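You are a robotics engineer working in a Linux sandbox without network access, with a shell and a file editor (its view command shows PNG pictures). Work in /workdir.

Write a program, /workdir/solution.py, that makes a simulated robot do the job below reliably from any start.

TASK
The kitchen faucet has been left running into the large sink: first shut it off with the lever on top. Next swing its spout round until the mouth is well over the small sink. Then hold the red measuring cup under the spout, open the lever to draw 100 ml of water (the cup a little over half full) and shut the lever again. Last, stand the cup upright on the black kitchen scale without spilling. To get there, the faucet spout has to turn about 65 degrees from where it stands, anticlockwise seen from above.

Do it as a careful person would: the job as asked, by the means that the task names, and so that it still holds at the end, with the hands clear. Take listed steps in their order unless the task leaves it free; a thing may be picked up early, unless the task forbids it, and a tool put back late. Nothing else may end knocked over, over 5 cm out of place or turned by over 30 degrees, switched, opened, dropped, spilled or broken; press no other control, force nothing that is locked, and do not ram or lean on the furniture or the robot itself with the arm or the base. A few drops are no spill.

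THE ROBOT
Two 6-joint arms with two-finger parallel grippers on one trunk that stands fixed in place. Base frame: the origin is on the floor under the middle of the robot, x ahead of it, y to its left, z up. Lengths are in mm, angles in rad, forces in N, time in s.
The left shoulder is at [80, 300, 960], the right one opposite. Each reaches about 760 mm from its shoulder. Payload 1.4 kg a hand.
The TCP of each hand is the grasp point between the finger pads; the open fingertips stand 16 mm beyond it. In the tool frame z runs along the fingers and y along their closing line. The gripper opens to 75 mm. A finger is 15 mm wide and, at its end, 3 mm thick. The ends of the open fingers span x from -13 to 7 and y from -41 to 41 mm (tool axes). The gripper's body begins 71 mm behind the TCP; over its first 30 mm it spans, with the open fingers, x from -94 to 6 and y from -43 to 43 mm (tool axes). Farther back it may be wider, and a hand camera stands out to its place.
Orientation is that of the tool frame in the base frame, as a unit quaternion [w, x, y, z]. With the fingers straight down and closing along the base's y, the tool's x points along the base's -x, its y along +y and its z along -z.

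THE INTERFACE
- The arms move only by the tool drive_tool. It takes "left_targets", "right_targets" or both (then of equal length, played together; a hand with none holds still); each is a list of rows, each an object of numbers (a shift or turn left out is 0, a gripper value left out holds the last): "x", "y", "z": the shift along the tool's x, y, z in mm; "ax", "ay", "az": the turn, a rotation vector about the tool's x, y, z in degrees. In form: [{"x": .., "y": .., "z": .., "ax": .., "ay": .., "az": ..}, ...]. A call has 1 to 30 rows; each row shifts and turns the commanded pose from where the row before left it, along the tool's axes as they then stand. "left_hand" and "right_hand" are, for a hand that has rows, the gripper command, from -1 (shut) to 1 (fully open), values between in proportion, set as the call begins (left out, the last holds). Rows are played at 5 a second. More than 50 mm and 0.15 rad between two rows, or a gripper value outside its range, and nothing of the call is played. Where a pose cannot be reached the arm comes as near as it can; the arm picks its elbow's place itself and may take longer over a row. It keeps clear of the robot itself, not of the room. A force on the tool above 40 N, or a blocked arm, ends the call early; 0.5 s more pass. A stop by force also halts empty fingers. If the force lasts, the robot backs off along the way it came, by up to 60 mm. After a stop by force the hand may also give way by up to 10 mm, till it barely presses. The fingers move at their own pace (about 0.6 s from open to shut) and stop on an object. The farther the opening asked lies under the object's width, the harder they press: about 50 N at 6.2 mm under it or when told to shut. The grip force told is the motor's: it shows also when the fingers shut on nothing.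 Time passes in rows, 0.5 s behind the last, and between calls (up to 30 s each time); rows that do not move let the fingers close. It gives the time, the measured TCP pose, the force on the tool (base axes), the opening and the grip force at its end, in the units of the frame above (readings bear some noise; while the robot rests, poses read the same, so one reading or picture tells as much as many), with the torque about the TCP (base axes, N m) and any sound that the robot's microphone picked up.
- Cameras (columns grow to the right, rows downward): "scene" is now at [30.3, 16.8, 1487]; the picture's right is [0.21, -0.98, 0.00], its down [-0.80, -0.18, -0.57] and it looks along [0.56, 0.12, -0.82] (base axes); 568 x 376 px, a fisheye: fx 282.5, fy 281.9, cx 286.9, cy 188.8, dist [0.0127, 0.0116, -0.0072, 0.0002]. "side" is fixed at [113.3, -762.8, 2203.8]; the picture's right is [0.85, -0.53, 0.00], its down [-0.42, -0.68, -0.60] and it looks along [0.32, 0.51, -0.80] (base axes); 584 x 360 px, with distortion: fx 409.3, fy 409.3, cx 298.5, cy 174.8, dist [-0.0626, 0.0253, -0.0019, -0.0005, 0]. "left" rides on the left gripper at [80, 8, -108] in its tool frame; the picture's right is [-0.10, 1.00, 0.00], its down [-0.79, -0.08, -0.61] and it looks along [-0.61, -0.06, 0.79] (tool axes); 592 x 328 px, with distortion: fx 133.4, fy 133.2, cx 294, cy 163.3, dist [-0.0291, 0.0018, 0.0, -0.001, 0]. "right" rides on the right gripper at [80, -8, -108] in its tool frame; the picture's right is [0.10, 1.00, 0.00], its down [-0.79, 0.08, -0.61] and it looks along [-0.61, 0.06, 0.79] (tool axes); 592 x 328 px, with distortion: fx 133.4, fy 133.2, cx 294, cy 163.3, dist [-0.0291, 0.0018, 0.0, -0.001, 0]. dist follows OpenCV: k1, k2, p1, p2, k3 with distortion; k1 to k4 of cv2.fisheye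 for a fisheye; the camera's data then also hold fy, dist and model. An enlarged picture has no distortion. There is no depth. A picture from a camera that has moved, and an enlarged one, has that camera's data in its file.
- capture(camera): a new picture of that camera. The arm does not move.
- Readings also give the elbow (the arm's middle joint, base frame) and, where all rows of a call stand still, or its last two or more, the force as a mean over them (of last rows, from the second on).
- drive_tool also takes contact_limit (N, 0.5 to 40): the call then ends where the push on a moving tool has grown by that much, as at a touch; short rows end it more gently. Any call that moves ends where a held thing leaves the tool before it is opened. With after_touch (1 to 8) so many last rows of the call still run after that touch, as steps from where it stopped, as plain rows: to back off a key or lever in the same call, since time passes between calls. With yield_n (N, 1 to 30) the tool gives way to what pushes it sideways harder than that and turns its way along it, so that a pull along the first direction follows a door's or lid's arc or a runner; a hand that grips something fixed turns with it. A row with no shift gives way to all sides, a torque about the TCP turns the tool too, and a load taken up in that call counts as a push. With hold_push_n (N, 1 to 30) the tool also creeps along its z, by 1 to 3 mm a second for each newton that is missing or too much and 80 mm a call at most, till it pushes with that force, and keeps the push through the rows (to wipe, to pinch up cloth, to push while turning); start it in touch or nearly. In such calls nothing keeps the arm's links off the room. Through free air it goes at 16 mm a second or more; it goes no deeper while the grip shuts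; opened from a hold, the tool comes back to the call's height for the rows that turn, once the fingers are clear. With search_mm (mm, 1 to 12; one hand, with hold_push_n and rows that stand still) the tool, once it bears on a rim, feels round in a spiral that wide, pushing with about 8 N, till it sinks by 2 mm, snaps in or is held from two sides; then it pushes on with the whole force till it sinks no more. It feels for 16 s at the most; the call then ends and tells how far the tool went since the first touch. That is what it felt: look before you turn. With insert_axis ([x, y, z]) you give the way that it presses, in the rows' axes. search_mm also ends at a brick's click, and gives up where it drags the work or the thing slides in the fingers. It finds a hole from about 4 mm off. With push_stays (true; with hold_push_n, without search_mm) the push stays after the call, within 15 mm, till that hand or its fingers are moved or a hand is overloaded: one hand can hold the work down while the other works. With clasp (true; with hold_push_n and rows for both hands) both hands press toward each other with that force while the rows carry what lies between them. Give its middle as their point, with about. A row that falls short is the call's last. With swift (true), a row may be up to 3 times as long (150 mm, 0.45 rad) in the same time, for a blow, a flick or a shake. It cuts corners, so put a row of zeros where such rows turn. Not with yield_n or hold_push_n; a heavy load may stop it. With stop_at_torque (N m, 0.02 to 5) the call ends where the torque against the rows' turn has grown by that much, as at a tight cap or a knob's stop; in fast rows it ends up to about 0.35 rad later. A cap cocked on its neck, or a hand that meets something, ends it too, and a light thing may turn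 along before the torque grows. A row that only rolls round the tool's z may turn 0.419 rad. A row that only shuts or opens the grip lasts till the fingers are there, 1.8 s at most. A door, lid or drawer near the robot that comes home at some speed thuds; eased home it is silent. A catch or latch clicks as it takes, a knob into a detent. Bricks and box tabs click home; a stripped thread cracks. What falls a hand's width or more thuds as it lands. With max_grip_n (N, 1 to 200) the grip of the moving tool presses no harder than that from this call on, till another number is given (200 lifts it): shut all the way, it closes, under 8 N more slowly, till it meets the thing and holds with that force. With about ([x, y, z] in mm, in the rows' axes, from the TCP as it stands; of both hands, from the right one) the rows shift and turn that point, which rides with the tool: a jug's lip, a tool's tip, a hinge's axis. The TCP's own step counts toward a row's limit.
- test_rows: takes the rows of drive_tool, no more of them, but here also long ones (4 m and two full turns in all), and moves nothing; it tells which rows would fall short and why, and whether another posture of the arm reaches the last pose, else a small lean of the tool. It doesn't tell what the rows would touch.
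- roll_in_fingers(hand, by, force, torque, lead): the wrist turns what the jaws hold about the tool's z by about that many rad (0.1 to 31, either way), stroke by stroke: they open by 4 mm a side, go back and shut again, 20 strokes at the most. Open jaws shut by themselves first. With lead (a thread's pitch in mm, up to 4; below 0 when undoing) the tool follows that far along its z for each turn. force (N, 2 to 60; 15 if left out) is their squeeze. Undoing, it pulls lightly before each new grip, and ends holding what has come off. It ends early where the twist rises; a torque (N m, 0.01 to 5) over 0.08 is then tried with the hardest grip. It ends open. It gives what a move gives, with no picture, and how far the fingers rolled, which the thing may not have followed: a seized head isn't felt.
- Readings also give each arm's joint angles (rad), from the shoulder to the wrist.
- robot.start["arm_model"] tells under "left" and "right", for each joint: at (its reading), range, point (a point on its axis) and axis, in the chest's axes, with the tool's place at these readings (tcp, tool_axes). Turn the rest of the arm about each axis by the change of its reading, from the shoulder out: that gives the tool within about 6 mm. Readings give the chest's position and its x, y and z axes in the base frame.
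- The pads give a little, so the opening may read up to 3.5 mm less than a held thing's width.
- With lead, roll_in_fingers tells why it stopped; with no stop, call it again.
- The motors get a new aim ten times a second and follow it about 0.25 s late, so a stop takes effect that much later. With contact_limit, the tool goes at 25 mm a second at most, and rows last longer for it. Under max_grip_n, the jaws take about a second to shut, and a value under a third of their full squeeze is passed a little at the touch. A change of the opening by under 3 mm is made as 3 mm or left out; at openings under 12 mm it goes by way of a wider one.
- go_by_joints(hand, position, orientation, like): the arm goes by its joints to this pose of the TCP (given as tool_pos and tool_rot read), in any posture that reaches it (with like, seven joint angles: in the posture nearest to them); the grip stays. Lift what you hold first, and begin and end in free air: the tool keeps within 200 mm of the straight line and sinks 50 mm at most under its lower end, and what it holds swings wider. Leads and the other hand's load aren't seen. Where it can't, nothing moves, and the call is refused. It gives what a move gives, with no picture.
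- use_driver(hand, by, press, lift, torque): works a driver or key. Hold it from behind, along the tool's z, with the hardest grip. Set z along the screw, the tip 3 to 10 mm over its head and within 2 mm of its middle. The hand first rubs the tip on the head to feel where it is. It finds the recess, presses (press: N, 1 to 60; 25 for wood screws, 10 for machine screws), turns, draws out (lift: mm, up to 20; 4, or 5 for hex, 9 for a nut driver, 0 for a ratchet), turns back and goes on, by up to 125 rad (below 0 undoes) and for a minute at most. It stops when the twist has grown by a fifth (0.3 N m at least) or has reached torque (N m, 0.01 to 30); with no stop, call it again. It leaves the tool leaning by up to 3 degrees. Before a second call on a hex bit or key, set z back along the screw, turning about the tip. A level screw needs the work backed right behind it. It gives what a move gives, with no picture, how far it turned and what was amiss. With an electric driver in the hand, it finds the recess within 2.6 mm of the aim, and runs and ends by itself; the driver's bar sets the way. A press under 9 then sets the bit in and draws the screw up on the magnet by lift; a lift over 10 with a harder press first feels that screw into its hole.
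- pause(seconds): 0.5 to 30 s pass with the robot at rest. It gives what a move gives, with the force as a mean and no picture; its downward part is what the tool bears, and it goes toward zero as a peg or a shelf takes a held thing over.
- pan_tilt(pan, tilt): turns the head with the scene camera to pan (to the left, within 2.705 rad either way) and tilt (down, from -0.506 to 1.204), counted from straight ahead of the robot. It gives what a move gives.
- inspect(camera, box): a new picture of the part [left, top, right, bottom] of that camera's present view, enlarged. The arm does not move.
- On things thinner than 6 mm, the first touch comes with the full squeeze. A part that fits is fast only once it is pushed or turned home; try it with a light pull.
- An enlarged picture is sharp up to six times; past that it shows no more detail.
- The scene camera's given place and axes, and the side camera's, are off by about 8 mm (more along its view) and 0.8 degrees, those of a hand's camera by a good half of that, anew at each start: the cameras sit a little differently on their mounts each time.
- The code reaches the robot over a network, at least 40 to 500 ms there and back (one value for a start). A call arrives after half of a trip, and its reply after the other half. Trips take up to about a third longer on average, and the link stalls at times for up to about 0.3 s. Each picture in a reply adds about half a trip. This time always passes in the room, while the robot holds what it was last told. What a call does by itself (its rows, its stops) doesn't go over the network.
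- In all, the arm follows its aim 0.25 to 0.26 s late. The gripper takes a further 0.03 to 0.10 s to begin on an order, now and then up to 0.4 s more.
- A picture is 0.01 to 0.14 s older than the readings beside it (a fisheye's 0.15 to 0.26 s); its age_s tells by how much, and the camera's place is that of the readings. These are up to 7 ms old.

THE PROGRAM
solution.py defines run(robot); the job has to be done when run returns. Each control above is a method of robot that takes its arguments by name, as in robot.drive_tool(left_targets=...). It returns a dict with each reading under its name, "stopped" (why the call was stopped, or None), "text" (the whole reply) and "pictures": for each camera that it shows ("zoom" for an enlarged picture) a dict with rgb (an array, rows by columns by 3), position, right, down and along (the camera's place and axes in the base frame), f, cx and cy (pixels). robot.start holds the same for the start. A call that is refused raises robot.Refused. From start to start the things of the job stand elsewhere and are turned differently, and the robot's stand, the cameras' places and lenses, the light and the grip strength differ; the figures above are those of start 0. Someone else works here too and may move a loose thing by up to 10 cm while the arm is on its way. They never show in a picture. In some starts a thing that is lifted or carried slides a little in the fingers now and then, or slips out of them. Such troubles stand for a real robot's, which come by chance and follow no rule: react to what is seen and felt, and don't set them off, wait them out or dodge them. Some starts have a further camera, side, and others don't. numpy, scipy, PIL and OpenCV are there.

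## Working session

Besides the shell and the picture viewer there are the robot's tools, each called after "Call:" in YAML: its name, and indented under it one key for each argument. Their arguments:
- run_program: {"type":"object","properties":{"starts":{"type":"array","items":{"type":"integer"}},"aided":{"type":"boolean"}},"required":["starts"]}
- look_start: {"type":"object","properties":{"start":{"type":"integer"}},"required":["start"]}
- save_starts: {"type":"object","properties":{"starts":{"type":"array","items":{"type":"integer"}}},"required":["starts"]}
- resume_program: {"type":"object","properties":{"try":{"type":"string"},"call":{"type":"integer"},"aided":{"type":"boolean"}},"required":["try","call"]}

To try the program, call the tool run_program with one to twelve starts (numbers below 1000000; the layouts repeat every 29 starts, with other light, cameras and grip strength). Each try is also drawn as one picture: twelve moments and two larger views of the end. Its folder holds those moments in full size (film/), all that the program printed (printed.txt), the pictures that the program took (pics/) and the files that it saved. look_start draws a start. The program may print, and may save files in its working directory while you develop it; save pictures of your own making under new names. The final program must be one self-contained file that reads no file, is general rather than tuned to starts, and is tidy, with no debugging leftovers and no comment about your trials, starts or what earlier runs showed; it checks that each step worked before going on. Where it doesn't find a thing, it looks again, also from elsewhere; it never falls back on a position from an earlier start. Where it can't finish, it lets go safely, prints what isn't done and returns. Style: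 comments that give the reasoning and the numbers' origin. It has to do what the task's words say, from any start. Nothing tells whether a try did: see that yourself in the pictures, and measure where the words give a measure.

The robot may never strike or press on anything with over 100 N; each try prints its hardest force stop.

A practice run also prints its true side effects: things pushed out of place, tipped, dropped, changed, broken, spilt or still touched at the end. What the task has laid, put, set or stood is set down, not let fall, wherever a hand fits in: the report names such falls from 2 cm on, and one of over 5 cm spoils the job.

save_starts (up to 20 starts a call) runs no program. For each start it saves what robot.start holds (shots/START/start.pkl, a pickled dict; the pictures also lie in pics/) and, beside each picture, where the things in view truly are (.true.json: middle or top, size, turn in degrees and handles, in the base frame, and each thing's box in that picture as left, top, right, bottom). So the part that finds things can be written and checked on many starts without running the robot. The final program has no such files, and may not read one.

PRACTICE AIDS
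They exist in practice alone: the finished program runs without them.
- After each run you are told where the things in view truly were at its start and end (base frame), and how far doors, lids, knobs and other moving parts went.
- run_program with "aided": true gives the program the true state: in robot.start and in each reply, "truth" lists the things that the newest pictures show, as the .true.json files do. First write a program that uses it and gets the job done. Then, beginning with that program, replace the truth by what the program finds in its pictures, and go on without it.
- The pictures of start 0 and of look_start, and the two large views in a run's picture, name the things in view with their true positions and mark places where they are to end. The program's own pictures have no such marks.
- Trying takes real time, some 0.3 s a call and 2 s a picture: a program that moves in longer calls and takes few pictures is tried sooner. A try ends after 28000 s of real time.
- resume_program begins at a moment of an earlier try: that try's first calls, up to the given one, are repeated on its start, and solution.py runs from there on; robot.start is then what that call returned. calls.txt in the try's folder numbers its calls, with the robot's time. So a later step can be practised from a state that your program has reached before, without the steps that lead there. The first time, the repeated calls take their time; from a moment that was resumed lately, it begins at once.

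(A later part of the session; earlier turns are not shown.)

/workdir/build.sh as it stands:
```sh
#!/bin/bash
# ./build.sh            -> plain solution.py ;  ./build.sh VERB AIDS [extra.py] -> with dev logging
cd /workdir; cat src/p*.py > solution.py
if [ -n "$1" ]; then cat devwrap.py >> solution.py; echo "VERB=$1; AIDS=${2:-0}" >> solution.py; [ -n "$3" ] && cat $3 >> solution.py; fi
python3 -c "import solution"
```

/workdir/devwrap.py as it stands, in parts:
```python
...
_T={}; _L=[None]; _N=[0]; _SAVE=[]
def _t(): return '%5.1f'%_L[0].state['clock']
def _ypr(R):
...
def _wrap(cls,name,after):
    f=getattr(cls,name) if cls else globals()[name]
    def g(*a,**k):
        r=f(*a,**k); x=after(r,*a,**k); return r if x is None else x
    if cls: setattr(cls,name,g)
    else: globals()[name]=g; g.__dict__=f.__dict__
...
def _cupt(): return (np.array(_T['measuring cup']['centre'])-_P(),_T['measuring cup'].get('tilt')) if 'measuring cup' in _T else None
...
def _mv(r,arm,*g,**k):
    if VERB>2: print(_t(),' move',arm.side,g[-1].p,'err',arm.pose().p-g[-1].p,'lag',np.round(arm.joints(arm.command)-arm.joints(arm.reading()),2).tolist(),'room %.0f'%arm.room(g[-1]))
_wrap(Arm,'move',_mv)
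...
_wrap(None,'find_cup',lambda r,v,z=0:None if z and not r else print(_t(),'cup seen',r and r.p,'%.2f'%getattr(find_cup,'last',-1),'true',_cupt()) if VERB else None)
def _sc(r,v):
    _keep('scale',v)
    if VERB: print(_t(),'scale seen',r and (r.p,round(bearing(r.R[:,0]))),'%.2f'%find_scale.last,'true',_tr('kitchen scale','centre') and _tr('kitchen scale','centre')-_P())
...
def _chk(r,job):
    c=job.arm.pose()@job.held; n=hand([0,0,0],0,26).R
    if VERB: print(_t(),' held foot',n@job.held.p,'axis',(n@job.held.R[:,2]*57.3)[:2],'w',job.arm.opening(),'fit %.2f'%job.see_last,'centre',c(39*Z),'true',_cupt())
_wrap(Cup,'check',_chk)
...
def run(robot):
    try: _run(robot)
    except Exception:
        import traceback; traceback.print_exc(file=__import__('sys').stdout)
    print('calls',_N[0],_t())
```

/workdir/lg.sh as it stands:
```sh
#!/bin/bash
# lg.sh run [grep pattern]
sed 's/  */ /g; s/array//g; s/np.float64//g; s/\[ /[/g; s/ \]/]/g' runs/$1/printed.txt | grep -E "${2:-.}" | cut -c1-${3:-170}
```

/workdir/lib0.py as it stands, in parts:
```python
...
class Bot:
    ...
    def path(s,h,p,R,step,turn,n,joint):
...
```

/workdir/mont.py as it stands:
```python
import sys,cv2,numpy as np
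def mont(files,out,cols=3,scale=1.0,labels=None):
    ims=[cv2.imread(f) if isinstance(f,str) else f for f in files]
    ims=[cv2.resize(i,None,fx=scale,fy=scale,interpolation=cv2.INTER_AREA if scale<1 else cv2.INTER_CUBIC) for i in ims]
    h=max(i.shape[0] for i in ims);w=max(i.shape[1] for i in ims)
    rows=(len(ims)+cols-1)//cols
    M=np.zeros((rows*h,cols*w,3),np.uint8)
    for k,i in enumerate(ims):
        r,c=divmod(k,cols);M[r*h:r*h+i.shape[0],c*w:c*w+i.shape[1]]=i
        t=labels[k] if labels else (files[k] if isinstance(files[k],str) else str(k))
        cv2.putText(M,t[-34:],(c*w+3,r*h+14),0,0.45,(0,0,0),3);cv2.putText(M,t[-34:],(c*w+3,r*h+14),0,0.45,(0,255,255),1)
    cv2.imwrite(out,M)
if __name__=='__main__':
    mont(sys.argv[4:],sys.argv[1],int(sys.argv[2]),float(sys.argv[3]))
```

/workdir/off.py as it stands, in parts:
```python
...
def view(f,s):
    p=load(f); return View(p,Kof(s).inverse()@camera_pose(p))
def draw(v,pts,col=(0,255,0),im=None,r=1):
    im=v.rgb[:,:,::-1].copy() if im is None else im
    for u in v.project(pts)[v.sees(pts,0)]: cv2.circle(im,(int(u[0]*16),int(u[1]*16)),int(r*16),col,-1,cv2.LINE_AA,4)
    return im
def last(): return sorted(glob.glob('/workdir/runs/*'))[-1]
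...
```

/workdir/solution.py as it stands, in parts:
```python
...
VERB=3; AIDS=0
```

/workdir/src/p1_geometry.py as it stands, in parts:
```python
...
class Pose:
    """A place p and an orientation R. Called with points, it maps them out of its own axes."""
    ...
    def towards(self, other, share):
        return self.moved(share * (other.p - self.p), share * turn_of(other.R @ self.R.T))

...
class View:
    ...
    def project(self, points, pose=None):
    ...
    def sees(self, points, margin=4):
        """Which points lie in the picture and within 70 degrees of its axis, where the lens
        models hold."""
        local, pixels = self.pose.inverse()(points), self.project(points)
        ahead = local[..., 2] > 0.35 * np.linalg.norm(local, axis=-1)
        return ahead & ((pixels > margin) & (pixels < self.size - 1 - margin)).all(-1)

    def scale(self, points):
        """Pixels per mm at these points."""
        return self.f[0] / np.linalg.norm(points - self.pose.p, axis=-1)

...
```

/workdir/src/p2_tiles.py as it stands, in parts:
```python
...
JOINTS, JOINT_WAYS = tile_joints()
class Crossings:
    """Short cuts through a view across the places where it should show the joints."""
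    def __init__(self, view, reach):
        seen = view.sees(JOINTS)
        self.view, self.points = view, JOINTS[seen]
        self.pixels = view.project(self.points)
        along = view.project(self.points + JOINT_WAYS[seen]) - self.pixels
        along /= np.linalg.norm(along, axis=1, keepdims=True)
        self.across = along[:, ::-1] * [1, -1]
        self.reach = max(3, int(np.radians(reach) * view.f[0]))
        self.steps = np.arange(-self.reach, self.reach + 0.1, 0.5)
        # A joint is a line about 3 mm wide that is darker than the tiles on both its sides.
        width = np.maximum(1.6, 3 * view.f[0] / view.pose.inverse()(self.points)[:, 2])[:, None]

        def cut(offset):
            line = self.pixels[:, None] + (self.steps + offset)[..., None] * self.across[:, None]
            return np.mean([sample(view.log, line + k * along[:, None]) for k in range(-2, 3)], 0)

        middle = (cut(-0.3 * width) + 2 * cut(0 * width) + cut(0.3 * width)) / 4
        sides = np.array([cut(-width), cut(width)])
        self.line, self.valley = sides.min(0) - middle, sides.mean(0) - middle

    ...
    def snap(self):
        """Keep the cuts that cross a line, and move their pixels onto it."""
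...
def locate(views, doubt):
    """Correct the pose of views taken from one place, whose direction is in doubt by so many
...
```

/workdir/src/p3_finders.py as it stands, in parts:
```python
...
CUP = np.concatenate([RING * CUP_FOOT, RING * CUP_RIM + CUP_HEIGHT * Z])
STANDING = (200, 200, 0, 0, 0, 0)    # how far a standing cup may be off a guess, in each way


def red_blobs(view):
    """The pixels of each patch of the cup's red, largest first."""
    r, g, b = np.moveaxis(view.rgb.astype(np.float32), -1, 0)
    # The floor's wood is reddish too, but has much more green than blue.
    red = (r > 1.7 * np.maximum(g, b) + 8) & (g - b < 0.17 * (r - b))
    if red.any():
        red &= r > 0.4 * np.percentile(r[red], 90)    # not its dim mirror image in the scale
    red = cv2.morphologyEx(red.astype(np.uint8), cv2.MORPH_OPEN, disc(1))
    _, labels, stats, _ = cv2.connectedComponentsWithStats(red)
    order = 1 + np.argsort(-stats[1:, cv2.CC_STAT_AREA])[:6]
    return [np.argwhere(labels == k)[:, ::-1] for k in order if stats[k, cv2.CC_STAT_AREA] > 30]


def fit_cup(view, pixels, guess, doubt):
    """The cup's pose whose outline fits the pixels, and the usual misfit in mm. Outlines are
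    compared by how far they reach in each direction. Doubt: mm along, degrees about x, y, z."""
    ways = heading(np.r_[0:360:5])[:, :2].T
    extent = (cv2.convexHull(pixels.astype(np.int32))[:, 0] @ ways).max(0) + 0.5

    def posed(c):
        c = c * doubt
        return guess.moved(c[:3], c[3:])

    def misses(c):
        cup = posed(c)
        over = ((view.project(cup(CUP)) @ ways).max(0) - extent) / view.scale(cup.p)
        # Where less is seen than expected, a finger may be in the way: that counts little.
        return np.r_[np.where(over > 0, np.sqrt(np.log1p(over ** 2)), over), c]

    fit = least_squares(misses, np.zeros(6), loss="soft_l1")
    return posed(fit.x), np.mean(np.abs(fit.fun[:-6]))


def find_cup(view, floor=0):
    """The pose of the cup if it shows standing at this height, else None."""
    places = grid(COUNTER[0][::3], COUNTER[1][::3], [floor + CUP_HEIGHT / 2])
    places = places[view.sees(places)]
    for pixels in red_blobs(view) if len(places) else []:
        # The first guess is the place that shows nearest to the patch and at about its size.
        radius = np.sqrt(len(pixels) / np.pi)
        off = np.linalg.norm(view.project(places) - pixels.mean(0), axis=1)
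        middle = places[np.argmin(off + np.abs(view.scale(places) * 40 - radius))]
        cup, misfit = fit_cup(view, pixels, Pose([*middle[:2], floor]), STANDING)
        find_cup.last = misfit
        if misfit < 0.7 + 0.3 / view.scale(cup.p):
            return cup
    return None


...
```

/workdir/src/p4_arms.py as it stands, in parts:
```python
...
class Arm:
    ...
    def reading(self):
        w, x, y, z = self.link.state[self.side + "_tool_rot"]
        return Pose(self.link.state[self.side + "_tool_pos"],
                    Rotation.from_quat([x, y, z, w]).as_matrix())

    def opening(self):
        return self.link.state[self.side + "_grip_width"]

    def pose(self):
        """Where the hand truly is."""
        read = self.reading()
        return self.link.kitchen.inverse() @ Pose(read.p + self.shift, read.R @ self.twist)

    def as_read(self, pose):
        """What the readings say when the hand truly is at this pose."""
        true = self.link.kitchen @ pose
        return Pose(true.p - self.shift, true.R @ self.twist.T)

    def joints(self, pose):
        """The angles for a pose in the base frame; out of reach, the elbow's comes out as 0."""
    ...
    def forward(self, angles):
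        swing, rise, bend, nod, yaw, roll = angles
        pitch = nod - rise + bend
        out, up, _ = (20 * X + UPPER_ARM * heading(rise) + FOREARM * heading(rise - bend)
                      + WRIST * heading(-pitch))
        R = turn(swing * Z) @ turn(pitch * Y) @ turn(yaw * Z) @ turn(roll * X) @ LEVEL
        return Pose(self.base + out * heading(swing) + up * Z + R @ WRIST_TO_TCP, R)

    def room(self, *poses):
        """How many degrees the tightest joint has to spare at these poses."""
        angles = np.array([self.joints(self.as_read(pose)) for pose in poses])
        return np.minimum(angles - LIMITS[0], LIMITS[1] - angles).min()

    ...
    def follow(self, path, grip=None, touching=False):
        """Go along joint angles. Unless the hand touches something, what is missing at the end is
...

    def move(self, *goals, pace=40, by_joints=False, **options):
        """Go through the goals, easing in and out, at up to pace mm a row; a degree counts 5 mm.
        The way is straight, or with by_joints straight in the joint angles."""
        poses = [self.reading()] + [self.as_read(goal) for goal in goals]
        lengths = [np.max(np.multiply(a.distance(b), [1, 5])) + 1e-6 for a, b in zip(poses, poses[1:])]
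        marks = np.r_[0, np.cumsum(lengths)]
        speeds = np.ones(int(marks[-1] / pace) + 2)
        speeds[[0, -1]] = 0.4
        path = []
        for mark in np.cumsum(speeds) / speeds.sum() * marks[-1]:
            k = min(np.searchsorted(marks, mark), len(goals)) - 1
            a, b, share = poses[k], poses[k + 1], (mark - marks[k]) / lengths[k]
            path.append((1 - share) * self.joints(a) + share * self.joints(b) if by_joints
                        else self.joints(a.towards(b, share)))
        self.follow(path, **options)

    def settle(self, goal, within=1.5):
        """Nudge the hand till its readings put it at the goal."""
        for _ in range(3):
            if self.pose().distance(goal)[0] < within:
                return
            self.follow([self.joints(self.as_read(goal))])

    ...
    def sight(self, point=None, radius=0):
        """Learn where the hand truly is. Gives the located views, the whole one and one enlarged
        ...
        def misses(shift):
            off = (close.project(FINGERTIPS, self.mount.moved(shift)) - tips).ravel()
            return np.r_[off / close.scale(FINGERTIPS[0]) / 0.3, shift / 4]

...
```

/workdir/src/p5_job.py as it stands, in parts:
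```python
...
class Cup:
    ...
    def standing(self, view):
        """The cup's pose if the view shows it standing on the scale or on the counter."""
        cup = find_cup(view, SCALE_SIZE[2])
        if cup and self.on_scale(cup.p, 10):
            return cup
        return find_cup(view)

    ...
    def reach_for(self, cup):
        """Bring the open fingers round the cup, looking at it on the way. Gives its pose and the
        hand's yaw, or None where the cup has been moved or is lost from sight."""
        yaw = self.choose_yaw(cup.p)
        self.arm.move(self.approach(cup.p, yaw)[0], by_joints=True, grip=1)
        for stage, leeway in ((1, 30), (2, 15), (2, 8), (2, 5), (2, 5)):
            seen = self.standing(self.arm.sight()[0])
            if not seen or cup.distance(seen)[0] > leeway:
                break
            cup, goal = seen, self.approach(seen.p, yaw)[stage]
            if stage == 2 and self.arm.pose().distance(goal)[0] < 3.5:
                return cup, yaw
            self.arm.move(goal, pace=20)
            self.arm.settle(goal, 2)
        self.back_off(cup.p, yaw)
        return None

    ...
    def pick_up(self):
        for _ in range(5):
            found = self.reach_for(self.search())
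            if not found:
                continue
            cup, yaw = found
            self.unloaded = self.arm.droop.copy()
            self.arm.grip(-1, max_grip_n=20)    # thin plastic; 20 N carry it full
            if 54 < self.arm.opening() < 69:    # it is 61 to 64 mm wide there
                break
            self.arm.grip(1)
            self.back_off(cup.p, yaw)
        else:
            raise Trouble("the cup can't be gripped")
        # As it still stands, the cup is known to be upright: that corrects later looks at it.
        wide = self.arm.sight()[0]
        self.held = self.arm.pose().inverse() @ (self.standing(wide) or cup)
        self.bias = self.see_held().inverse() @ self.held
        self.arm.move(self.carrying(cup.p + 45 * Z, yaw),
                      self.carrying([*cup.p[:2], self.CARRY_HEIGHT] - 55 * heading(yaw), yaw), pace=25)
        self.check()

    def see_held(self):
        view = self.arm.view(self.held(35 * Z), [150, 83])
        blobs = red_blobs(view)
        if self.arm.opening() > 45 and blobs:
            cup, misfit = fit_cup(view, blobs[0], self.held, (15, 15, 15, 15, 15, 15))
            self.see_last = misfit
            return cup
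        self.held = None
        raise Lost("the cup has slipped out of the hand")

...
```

```bash
cd /workdir && ./lg.sh 014_start15 "cup seen|yaw|scale|sight right" | head -14; echo; ./lg.sh 014_start24 "cup seen|yaw|scale|sight right" | head -14; ls runs/014_start15/pics | tail -12 | tr '\n' ' '; ls runs/014_start24/pics | tail -12| tr '\n' ' '
```

```text
 64.8 scale seen (([-247., -714., 0.]), 0) 0.89 true [-245. -714. 9.]
 64.8 cup seen [-416. -530.5 18.] 0.96 true (([-407., -536., 39.]), 0)
 64.8 cup seen [-406.3 -535.3 0.] 0.32 true (([-407., -536., 39.]), 0)
 64.8 yaw 20 straight 19 clutter 82 [-7.4 -593.9 0.]
 68.4 sight right [-517.3 -578.4 124.8] [19.9 28.6 1.5] shift [-1.7 -3.5 -12.5] hits 657 0.91 F [-0.2, -1.2, -1.0]
 68.4 cup seen [-402.7 -534.3 0.] 0.81 true (([-407., -536., 39.]), 0)
 71.1 sight right [-466.9 -557.2 62.9] [20. 27.4 -0.3] shift [-0.3 -3.9 -12.1] hits 434 0.78 F [-0.3, -2.3, 2.2]
 71.1 cup seen None 1.32 true (([-407., -536., 39.]), 0)
 76.3 scale seen (([-247., -714., 0.]), 0) 0.89 true [-245. -714. 9.]
 76.3 cup seen [-416.1 -530.8 18.] 0.89 true (([-407., -536., 39.]), 0)
 76.3 cup seen [-406.4 -535.3 0.] 0.23 true (([-407., -536., 39.]), 0)
 76.3 yaw 20 straight 19 clutter 79 [-7.1 -595.1 0.]
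 79.8 sight right [-515.6 -574.3 134.8] [19.6 24.8 0.] shift [-1.4 -3.5 -12.9] hits 672 0.92 F [0.7, -3.0, 1.9]
 79.8 cup seen [-402. -534.2 0.] 0.72 true (([-407., -536., 39.]), 0)

 71.4 scale seen (([-179., -630., 0.]), 0) 0.71 true [-180. -630. 9.]
 71.4 cup seen [-360.1 -533.9 18.] 0.74 true (([-351., -547., 39.]), 0)
 71.4 cup seen [-349.3 -547.4 0.] 0.50 true (([-351., -547., 39.]), 0)
 71.4 yaw -36 straight -36 clutter 87 [55.6 -522. 0.]
 74.3 sight right [-438.6 -476.1 138.4] [-31.7 25.2 5.7] shift [3.2 2.2 -1.1] hits 451 0.94 F [0.9, -2.1, 3.0]
 74.3 cup seen [-289.3 -2392.2 18.] 2.15 true (([-351., -547., 39.]), 0)
 74.3 cup seen [-347.8 -547.7 0.] 0.98 true (([-351., -547., 39.]), 0)
 77.2 sight right [-401.8 -504.4 65.5] [-36.3 26.1 -0.] shift [4.6 4.3 0.5] hits 248 0.79 F [0.0, -0.8, 2.5]
 77.2 cup seen [-253.8 -2737.4 18.] 2.16 true (([-351., -547., 39.]), 0)
 77.2 cup seen [-348.2 -544.8 0.] 1.06 true (([-351., -547., 39.]), 0)
 80.8 sight right [-347.7 -548.8 53.1] [-35.7 25.7 0.1] shift [5.3 0.6 -3.3] hits 195 0.76 F [-1.6, 3.0, -0.4]
 80.8 cup seen None 2.22 true (([-351., -547., 39.]), 0)
 86.0 scale seen (([-179., -630., 0.]), 0) 0.72 true [-180. -630. 9.]
 86.0 cup seen [-361.8 -530.9 18.] 0.79 true (([-351., -547., 39.]), 0)
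129_scene.json 129_scene.png 130_zoom.json 130_zoom.png 132_right.json 132_right.png 133_zoom.json 133_zoom.png 137_right.json 137_right.png 138_zoom.json 138_zoom.png 163_right.json 163_right.png 164_zoom.json 164_zoom.png 169_right.json 169_right.png 170_zoom.json 170_zoom.png 172_right.json 172_right.png 173_zoom.json 173_zoom.png 
```

```bash
cd /workdir && python3 mont.py v/a.png 2 1.15 runs/014_start15/pics/137_right.png runs/014_start24/pics/172_right.png runs/014_start15/pics/138_zoom.png runs/014_start24/pics/173_zoom.png
```

```text
(no output)
```

View /workdir/v/a.png

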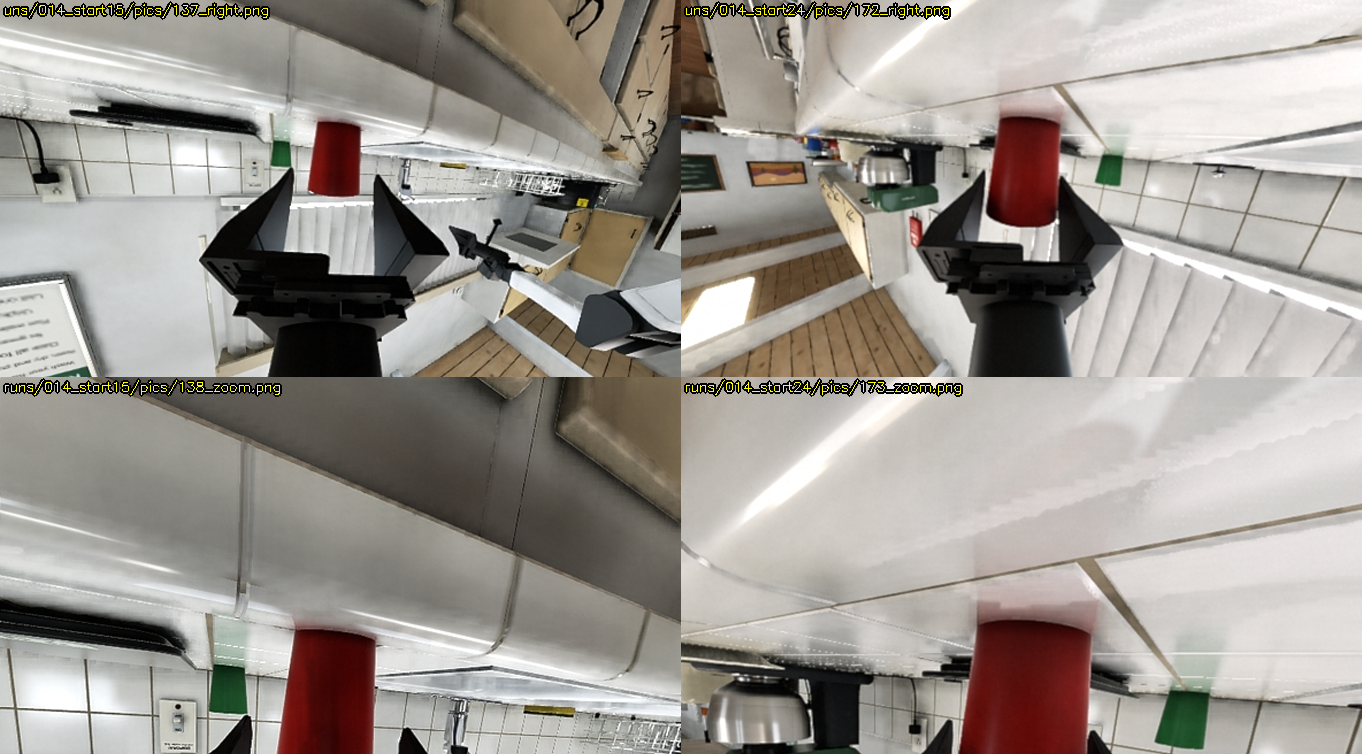

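```bash
cd /workdir && cat > t9.py <<'E'
from off import *
ims=[]
for run,s,n,true in [('014_start15',15,137,(-407,-536)),('014_start24',24,172,(-351,-547)),('014_start24',24,169,(-351,-547))]:
    w=view(f'runs/{run}/pics/{n}_right',s); z=view(f'runs/{run}/pics/{n+1}_zoom',s); z.pose=w.pose
    print(locate([w,z],7),locate.last, w.pose.p)
    b=red_blobs(w); print([len(x) for x in b])
    cup,m=fit_cup(w,b[0],Pose([*true,0]),STANDING); print(cup.p,m)
    im=w.rgb[:,:,::-1].copy(); im2=im.copy()
    im2[b[0][:,1],b[0][:,0]]=(255,0,255)
    c=w.project(cup(40*Z)).astype(int); S=5
    def crop(im): return cv2.resize(im[c[1]-60:c[1]+60,c[0]-45:c[0]+45],None,fx=S,fy=S,interpolation=cv2.INTER_NEAREST)
    a=crop(cv2.addWeighted(im,.7,im2,.3,0))
    for pts,col in((cup(CUP),(0,255,0)),(Pose([*true,0])(CUP),(255,255,0))):
        for u in (w.project(pts)-(c-[45,60])+.5)*S: cv2.circle(a,tuple(u.astype(int)),2,col,-1)
    ims.append(a)
    if n==172:
        cut=Crossings(w,.6).snap(); miss=np.abs(cut.misses(w.pose))
        o=draw(w,cut.points[miss<.7]); o=draw(w,cut.points[miss>=.7],(0,0,255),o); cv2.imwrite('v/b.png',cv2.resize(o,None,fx=2.2,fy=2.2))
cv2.imwrite('v/a.png',np.vstack([np.hstack(ims),cv2.resize(cv2.imread('v/b.png')[150:600],(1350,466))]))
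E
python3 t9.py
```

```text
True (np.int64(467), np.float64(0.8192982456140351), array([ 3.5,  3.2, -4.7])) [-584.9 -604.8   42.9]
[2486]
[-416.  -536.8    0. ] 1.3741977539640375
True (np.int64(192), np.float64(0.7649402390438247), array([-6.9,  2.1, -2.6])) [-466.9 -473.4   30.6]
[4890, 121, 36]
[-349.4 -543.9    0. ] 1.252810474437502
True (np.int64(245), np.float64(0.7954545454545454), array([-6.3,  2.7, -4.3])) [-521.7 -431.4   41.1]
[2043, 105, 34]
[-345.7 -546.9    0. ] 0.8622519873723579
```

View /workdir/v/a.png

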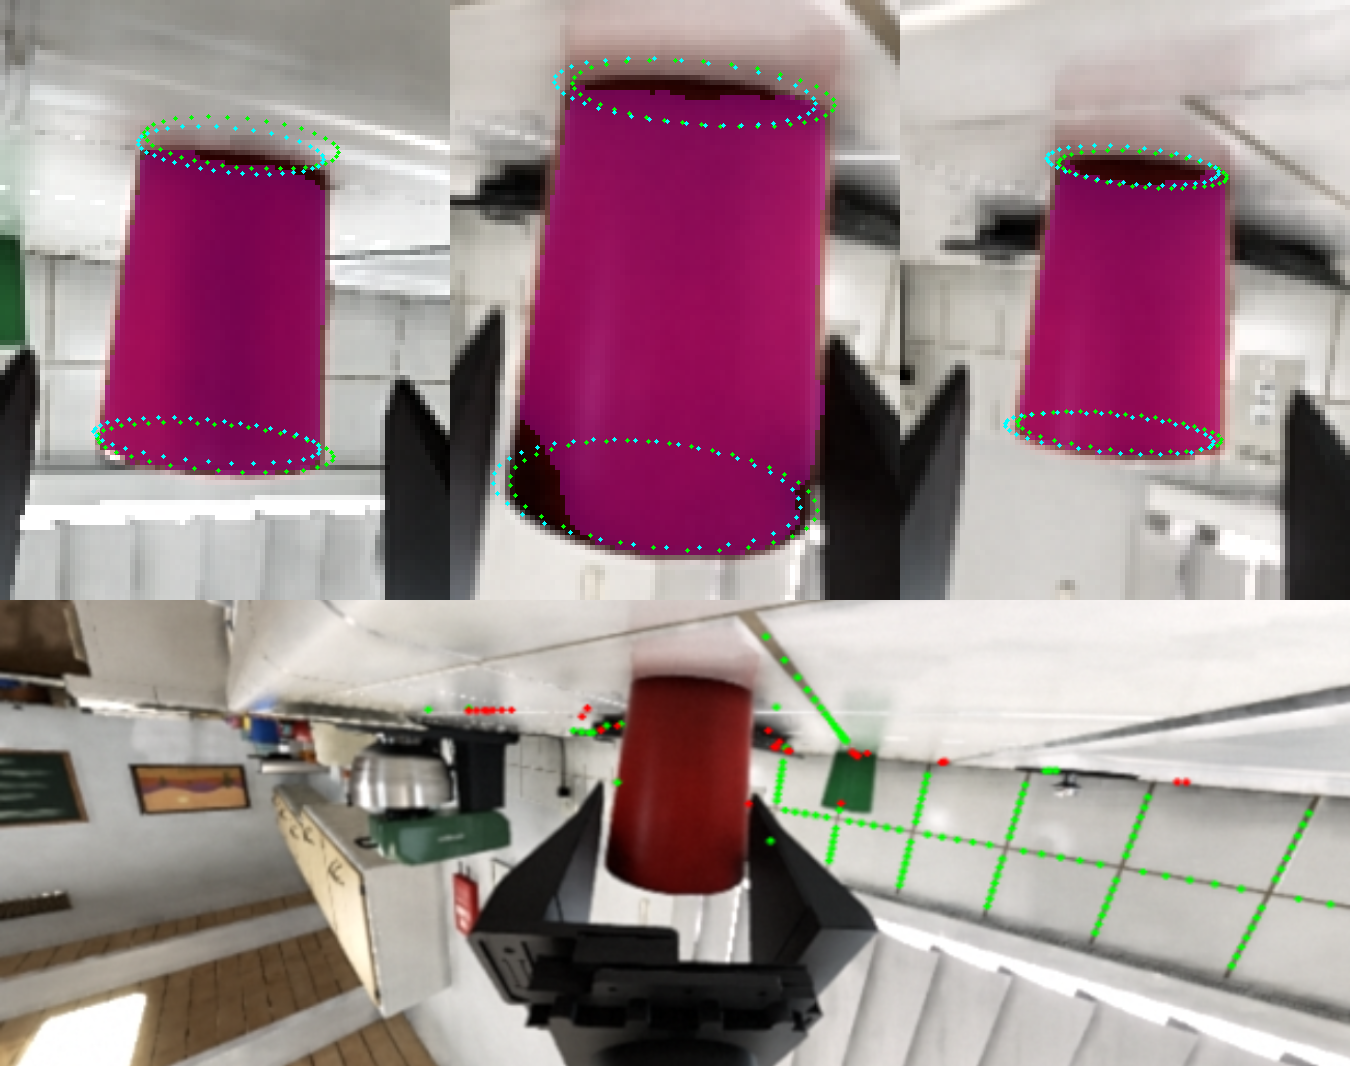

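```bash
cd /workdir && ls runs/013_start3/pics/*.png | tail -12 | tr '\n' ' '; cat > t9.py <<'E'
from off import *
fs=sorted(glob.glob('runs/013_start3/pics/*.png'))[-14:]+['runs/014_start24/pics/172_right.png']
ims=[]
for f in fs:
    rgb=cv2.imread(f)[:,:,::-1]
    r,g,b=np.moveaxis(rgb.astype(np.float32),-1,0)
    red=(r>1.7*np.maximum(g,b)+8)&(g-b<.17*(r-b))
    if red.sum()<300: continue
    p=np.percentile(r[red],90); o=rgb[:,:,::-1].copy()
    o[red&(r<.4*p)]=(0,255,255); o[red&(r<.3*p)]=(0,255,0); o[red&(r<.2*p)]=(255,0,0)
    y,x=np.median(np.argwhere(red),0).astype(int); h=int(np.sqrt(red.sum())*1.3)
    c=o[max(0,y-h):y+h,max(0,x-h):x+h]
    ims.append(cv2.resize(c,(260,260),interpolation=cv2.INTER_NEAREST)); print(f[-14:],p)
ims=ims[-10:]
while len(ims)%5: ims.append(ims[0]*0)
cv2.imwrite('v/a.png',np.vstack([np.hstack(ims[i:i+5]) for i in range(0,len(ims),5)]))
E
python3 t9.py
```

```text
runs/013_start3/pics/295_zoom.png runs/013_start3/pics/301_right.png runs/013_start3/pics/302_zoom.png runs/013_start3/pics/307_right.png runs/013_start3/pics/308_zoom.png runs/013_start3/pics/312_right.png runs/013_start3/pics/313_zoom.png runs/013_start3/pics/314_right.png runs/013_start3/pics/316_right.png runs/013_start3/pics/317_zoom.png runs/013_start3/pics/322_scene.png runs/013_start3/pics/323_zoom.png /293_right.png 128.0
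/294_right.png 134.0
s/295_zoom.png 133.0
/301_right.png 110.0
s/302_zoom.png 95.0
/307_right.png 120.3999
s/308_zoom.png 107.0
/312_right.png 127.0
s/313_zoom.png 103.0
/314_right.png 112.0
/316_right.png 109.0
s/317_zoom.png 103.0
/322_scene.png 122.0
s/323_zoom.png 133.0
/172_right.png 117.0
```

View /workdir/v/a.png

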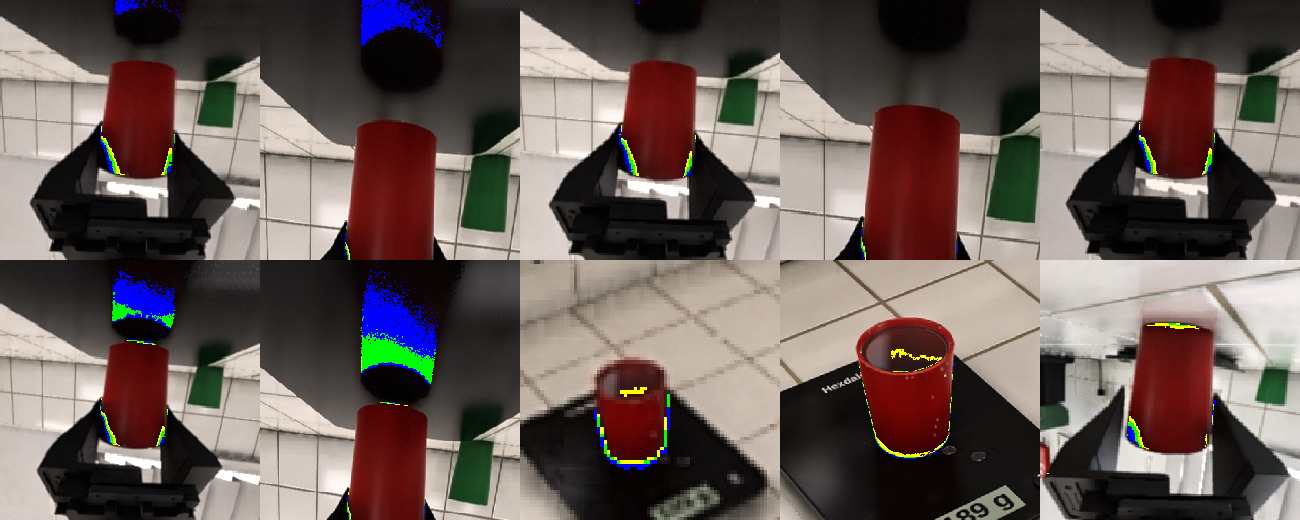

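```bash
cd /workdir
python3 - <<'E'
import re
def sub(f,a,b):
    s=open(f).read(); assert s.count(a)==1,(f,a,s.count(a)); open(f,'w').write(s.replace(a,b))
sub('src/p2_tiles.py','''        seen = view.sees(JOINTS)
        self.view,''','''        # Seen at under 8 degrees, the counter's joints crowd too closely to be told apart.
        steep = view.pose.p[2] > 0.14 * np.linalg.norm(JOINTS - view.pose.p, axis=1)
        seen = view.sees(JOINTS) & (steep | (JOINTS[:, 2] > 0))
        self.view,''')
sub('src/p3_finders.py','r > 0.4 * np.percentile','r > 0.36 * np.percentile')
sub('src/p3_finders.py','''        if misfit < 0.7 + 0.3 / view.scale(cup.p):
            return cup
    return None
''','''        if misfit < 1.5 and np.linalg.norm(cup.p[:2] - middle[:2]) < 60:
            return cup
    return None


def track_cup(view, expected, doubt):
    """The cup's pose in a view from close by, where it is the largest red thing, or None."""
    for pixels in red_blobs(view)[:1]:
        cup, misfit = fit_cup(view, pixels, expected, doubt)
        track_cup.last = misfit
        if misfit < 2.5:
            return cup
    return None
''')
sub('src/p4_arms.py',open('src/p4_arms.py').read().split('    def move(')[1].split('    def settle')[0],'''self, *goals, pace=40, by_joints=False, **options):
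        """Go through the goals, straight or with by_joints straight in the joint angles, easing in
        and out, at up to pace mm a row. A joint's degree counts 5 mm: near full stretch the elbow
        would otherwise race, and its friction would read as a force on the tool."""
        poses = [self.reading()] + [self.as_read(goal) for goal in goals]
        way = [self.joints(poses[0])]
        for a, b in zip(poses, poses[1:]):
            way += [(1 - share) * self.joints(a) + share * self.joints(b) if by_joints
                    else self.joints(a.towards(b, share)) for share in np.r_[1:11] / 10]
        steps = np.linalg.norm(np.diff([self.forward(angles).p for angles in way], axis=0), axis=1)
        steps = np.maximum(steps, 5 * np.abs(np.diff(way, axis=0)).max(1)) + 1e-6
        speeds = np.ones(int(steps.sum() / pace) + 2)
        speeds[[0, -1]] = 0.4
        marks, stops = np.r_[0, np.cumsum(steps)], np.cumsum(speeds) / speeds.sum() * steps.sum()
        self.follow(np.transpose([np.interp(stops, marks, joint) for joint in np.transpose(way)]),
                    **options)

''')
sub('src/p5_job.py','''            seen = self.standing(self.arm.sight()[0])
''','''            seen = track_cup(self.arm.sight()[0], cup, UPRIGHT)
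''')
sub('src/p5_job.py','(self.standing(wide) or cup)','(track_cup(wide, cup, UPRIGHT) or cup)')
sub('src/p3_finders.py','''STANDING = (200, 200, 0, 0, 0, 0)    # how far a standing cup may be off a guess, in each way
''','''# How far the cup may be off a guess, in mm along and in degrees about x, y and z:
STANDING, UPRIGHT, LOOSE = (200, 200, 0, 0, 0, 0), (50, 50, 2, 0, 0, 0), (15,) * 6
''')
sub('src/p3_finders.py','''by how far they reach in each direction. Doubt: mm along, degrees about x, y, z."""''','''by how far they reach in each direction."""''')
sub('src/p5_job.py','''        blobs = red_blobs(view)
        if self.arm.opening() > 45 and blobs:
            cup, misfit = fit_cup(view, blobs[0], self.held, (15, 15, 15, 15, 15, 15))
            self.see_last = misfit
            return cup
''','''        cup = track_cup(view, self.held, LOOSE)
        if cup and self.arm.opening() > 45:
            return cup
''')
sub('devwrap.py','job.see_last','track_cup.last')
sub('devwrap.py',"def _sc(r,v):","_wrap(None,'track_cup',lambda r,v,e,d:print(_t(),'cup tracked',r and r.p,'%.2f'%track_cup.last,'true',_cupt()) if VERB and d is UPRIGHT else None)\ndef _sc(r,v):")
sub('devwrap.py',"'room %.0f'%arm.room(g[-1]))","'room %.0f'%arm.room(g[-1]),arm.link.state[arm.side+'_force'])")
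E
cat > t9.py <<'E'
from off import *
for run,s in [('014_start15',15),('014_start24',24),('014_start0',0)]:
  true={15:(-407,-536),24:(-351,-547),0:(-263,-443)}[s]
  for f in sorted(glob.glob(f'runs/{run}/pics/*_right.png'))[2:8]:
    n=int(f.split('/')[-1][:3])
    if not os.path.exists(f'runs/{run}/pics/{n+1:03d}_zoom.png'): continue
    w=view(f,s); z=view(f'runs/{run}/pics/{n+1:03d}_zoom',s); z.pose=w.pose
    ok=locate([w,z],7)
    c=track_cup(w,Pose([true[0]+3,true[1]-3,0]),UPRIGHT)
    print(s,n,ok,locate.last[0],'%.2f'%locate.last[1],w.pose.p,c and c.p-[*true,0],'%.2f'%track_cup.last)
E
python3 t9.py
```

```text
15 83 True 649 0.94 [-635.5 -623.7  106.9] [ 4.6  2.  -0.4] 0.74
15 87 True 356 0.94 [-584.1 -604.5   45. ] [2.9 2.2 5.6] 0.34
15 95 True 663 0.94 [-632.  -620.3  108.6] [ 5.1  2.2 -0.7] 0.54
15 99 True 372 0.94 [-584.5 -603.7   44.7] [1.8 2.  5.3] 0.40
15 107 True 669 0.91 [-633.8 -621.3  112.7] [ 4.2  2.  -1.3] 0.66
15 113 True 387 0.94 [-587.5 -605.3   46.1] [2.7 2.4 5.7] 0.40
24 90 True 451 0.94 [-559.2 -405.3  109.6] [ 5.7 -2.7 -2.2] 0.54
24 94 True 182 0.95 [-521.8 -432.3   39.2] [ 5.7 -0.5  1. ] 0.37
24 98 True 157 1.00 [-468.1 -472.6   30.9] [3.  1.1 1.7] 0.58
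24 106 True 441 0.94 [-564.5 -403.1  112.4] [ 5.3 -2.3 -1.8] 0.64
24 111 True 180 0.96 [-521.8 -432.    39.8] [ 4.8 -0.5  0.9] 0.34
24 115 True 155 0.99 [-468.5 -471.7   30. ] [3.1 1.1 1.9] 0.66
0 82 True 669 0.95 [-506.6 -492.7  111.1] [ 4.2  1.4 -1.2] 0.64
0 86 True 391 0.94 [-454.5 -491.5   42.8] [4.  1.2 0. ] 0.45
0 90 True 321 0.93 [-382.9 -477.2   34.7] [ 1.6  1.4 -0.2] 0.43
0 95 True 340 0.95 [-389.9 -475.2   32.6] [ 2.3  1.  -0.3] 0.55
0 98 True 347 0.95 [-390.3 -475.2   32.3] [ 2.1  0.6 -0.4] 0.63
0 100 True 408 0.95 [-390.3 -475.3   32.4] [ 2.2  0.5 -0.3] 0.70
```

```bash
cd /workdir && python3 - <<'E'
s=open('devwrap.py').read()
s=s.replace("def _t():","import builtins as _b\n_LOG=[]\ndef print(*a,**k):\n    _LOG.append(' '.join(str(x) for x in a)); open('log.txt','w').write('\\n'.join(_LOG)+'\\n')\ndef _t():",1)
s=s.replace("import traceback; traceback.print_exc(file=__import__('sys').stdout)","import traceback; print(traceback.format_exc()); _b.print(traceback.format_exc()[-200:])")
s+="    _b.print('; '.join(x for x in _LOG if not x[:5].strip().replace('.','').isdigit() and 'Traceback' not in x)[-400:])\n"
open('devwrap.py','w').write(s)
E
sed -i 's/printed.txt/log.txt/' lg.sh; ./build.sh 3
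```

```text
(no output)
```

Call:
run_program:
  starts: [0,15,24]
  aided: true

```text
start 0: the program ran to its end; ended at 121 s after 136 calls; force stops 1, the hardest at 54 N; side effects: measure is still touched; tap lever is still touched; picture: runs/015_start0/film.png
truly, at the start (base frame, mm): faucet lever middle [839.0, 250.0, 1071.0], turned to 20.0 degrees (shut 0.0, open 32.0); faucet spout middle [743.0, 291.0, 1029.0], turned to -22.0 degrees (shut -22.0, open 62.0); measuring cup middle [582.0, -193.0, 949.0], turned -49.0 degrees; kitchen scale pan top [618.0, -456.0, 928.0], turned -90.0 degrees; kitchen scale tare button middle [514.0, -511.0, 929.0], slid to -0.0 (shut 0.0, open 2.0); kitchen scale middle [600.0, -456.0, 919.0], turned -90.0 degrees; sponge drawer middle [592.0, -415.0, 675.0], slid to 0.0 (shut 0.0, open 390.0)
truly, at the end (base frame, mm): faucet lever middle [832.0, 250.0, 1064.0], turned to -0.0 degrees (shut 0.0, open 32.0); faucet spout middle [765.0, 175.0, 1029.0], turned to 43.4 degrees (shut -22.0, open 62.0); measuring cup middle [688.0, 92.0, 892.0], turned -33.0 degrees; kitchen scale pan top [618.0, -456.0, 928.0], turned -90.0 degrees; sink stopper middle [855.0, -50.0, 924.0], turned 0.0 degrees; sponge middle [835.0, 610.0, 925.0]; measuring cup middle [800.0, -326.0, 949.0], turned 0.0 degrees
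truly, parts that move: faucet lever turns from 0 (shut) to 32 (open) degrees: 20 at the start, -0 to 20 on the way, -0 at the end; faucet spout turns from -22 (shut) to 62 (open) degrees: -22 at the start, -22 to 43.4 on the way, 43.4 at the end; kitchen scale tare button slides from 0 (shut) to 2 (open) mm: -0 at the start, -0 to -0 on the way, -0 at the end; sponge drawer slides from 0 (shut) to 390 (open) mm: 0 at the start, 0 to 0 on the way, 0 at the end; blind vane seventeen turns from 0 (shut) to 70 (open) degrees: 0 at the start, 0 to 0 on the way, 0 at the end; blind vane eighteen turns from 0 (shut) to 70 (open) degrees: 0 at the start, 0 to 0 on the way, 0 at the end; blind vane sixteen turns from 0 (shut) to 70 (open) degrees: 0 at the start, 0 to 0 on the way, 0 at the end; disposal switch turns from 0 (shut) to 36 (open) degrees: -0 at the start, -0 to -0 on the way, -0 at the end
n_path>.Bump: the left arm was stopped: stopped in row 1 (left hand): the force on the tool passed its limit at 54 N (the readings are from after the stop); the commanded pose is now the measured one

calls 136 120.5

start 15: the program ran to its end; ended at 233 s after 230 calls; force stops 0; side effects: none; picture: runs/015_start15/film.png
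truly, at the start (base frame, mm): faucet lever middle [789.0, 350.0, 1071.0], turned to 20.0 degrees (shut 0.0, open 32.0); faucet spout middle [693.0, 391.0, 1029.0], turned to -22.0 degrees (shut -22.0, open 62.0); measuring cup middle [388.0, -186.0, 949.0], turned 28.0 degrees; kitchen scale pan top [568.0, -364.0, 928.0], turned -90.0 degrees; kitchen scale tare button middle [464.0, -419.0, 929.0], slid to -0.0 (shut 0.0, open 2.0); kitchen scale middle [550.0, -364.0, 919.0], turned -90.0 degrees; lime peel middle [435.0, -717.0, 923.0], turned 15.0 degrees; orange peel middle [409.0, -765.0, 923.0], turned 14.0 degrees; dessert plate middle [435.0, -750.0, 920.0], turned 0.0 degrees; orange peel middle [463.0, -762.0, 922.0], turned 74.0 degrees
truly, at the end (base frame, mm): faucet lever middle [782.0, 350.0, 1064.0], turned to 0.0 degrees (shut 0.0, open 32.0); faucet spout middle [714.0, 276.0, 1029.0], turned to 42.6 degrees (shut -22.0, open 62.0); measuring cup middle [571.0, -366.0, 967.0], turned -5.0 degrees; kitchen scale pan top [568.0, -364.0, 928.0], turned -90.0 degrees; kitchen scale tare button middle [464.0, -419.0, 929.0], slid to -0.0 (shut 0.0, open 2.0); kitchen scale middle [550.0, -364.0, 919.0], turned -90.0 degrees; lime peel middle [435.0, -717.0, 923.0], turned 15.0 degrees; dessert plate middle [435.0, -750.0, 920.0], turned 0.0 degrees; orange peel middle [409.0, -765.0, 923.0], turned 14.0 degrees; orange peel middle [463.0, -762.0, 922.0], turned 74.0 degrees; sponge middle [785.0, 710.0, 925.0]
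truly, parts that move: faucet lever turns from 0 (shut) to 32 (open) degrees: 20 at the start, -0 to 20 on the way, 0 at the end; faucet spout turns from -22 (shut) to 62 (open) degrees: -22 at the start, -22 to 42.6 on the way, 42.6 at the end; kitchen scale tare button slides from 0 (shut) to 2 (open) mm: -0 at the start, -0 to -0 on the way, -0 at the end; blind vane seventeen turns from 0 (shut) to 70 (open) degrees: 0 at the start, 0 to 0 on the way, 0 at the end; blind vane eighteen turns from 0 (shut) to 70 (open) degrees: 0 at the start, 0 to 0 on the way, 0 at the end; blind vane sixteen turns from 0 (shut) to 70 (open) degrees: 0 at the start, 0 to 0 on the way, 0 at the end; sponge drawer slides from 0 (shut) to 390 (open) mm: 0 at the start, 0 to 0 on the way, 0 at the end; disposal switch turns from 0 (shut) to 36 (open) degrees: -0 at the start, -0 to -0 on the way, -0 at the end
the cup holds 51 ml 13; the cup holds 85 ml 12; the cup holds 101 ml 5; calls 230 232.2

start 24: the program ran to its end; ended at 187 s after 174 calls; force stops 0; side effects: measure is still touched; tap lever is still touched; picture: runs/015_start24/film.png
truly, at the start (base frame, mm): faucet lever middle [739.0, 0.0, 1071.0], turned to 20.0 degrees (shut 0.0, open 32.0); faucet spout middle [643.0, 41.0, 1029.0], turned to -22.0 degrees (shut -22.0, open 62.0); measuring cup middle [394.0, -547.0, 949.0], turned 29.0 degrees; kitchen scale pan top [583.0, -630.0, 928.0], turned -90.0 degrees; sponge middle [735.0, 360.0, 925.0]; sink stopper middle [755.0, -300.0, 924.0], turned 0.0 degrees; kitchen scale middle [565.0, -630.0, 919.0], turned -90.0 degrees; kitchen scale tare button middle [479.0, -685.0, 929.0], slid to -0.0 (shut 0.0, open 2.0); measuring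 cup middle [765.0, -500.0, 949.0], turned 0.0 degrees; sponge drawer middle [492.0, -665.0, 675.0], slid to 0.0 (shut 0.0, open 390.0)
truly, at the end (base frame, mm): faucet lever middle [732.0, 0.0, 1064.0], turned to -0.0 degrees (shut 0.0, open 32.0); faucet spout middle [666.0, -76.0, 1029.0], turned to 44.2 degrees (shut -22.0, open 62.0); measuring cup middle [313.0, -108.0, 1017.0], turned 168.0 degrees; kitchen scale pan top [583.0, -630.0, 928.0], turned -90.0 degrees; sink stopper middle [755.0, -300.0, 924.0], turned 0.0 degrees; sponge middle [735.0, 360.0, 925.0]
truly, parts that move: faucet lever turns from 0 (shut) to 32 (open) degrees: 20 at the start, -0 to 20.1 on the way, -0 at the end; faucet spout turns from -22 (shut) to 62 (open) degrees: -22 at the start, -22 to 44.2 on the way, 44.2 at the end; kitchen scale tare button slides from 0 (shut) to 2 (open) mm: -0 at the start, -0 to -0 on the way, -0 at the end; sponge drawer slides from 0 (shut) to 390 (open) mm: 0 at the start, 0 to 0 on the way, 0 at the end; blind vane seventeen turns from 0 (shut) to 70 (open) degrees: 0 at the start, 0 to 0 on the way, 0 at the end; blind vane eighteen turns from 0 (shut) to 70 (open) degrees: 0 at the start, 0 to 0 on the way, 0 at the end; blind vane sixteen turns from 0 (shut) to 70 (open) degrees: 0 at the start, 0 to 0 on the way, 0 at the end
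e "solution.py", line 735, in sight
    raise Trouble(f"the {self.side} camera finds no tiles to tell where the hand is")
<run_path>.Trouble: the right camera finds no tiles to tell where the hand is

the cup holds 59 ml 13; calls 174 185.3
```

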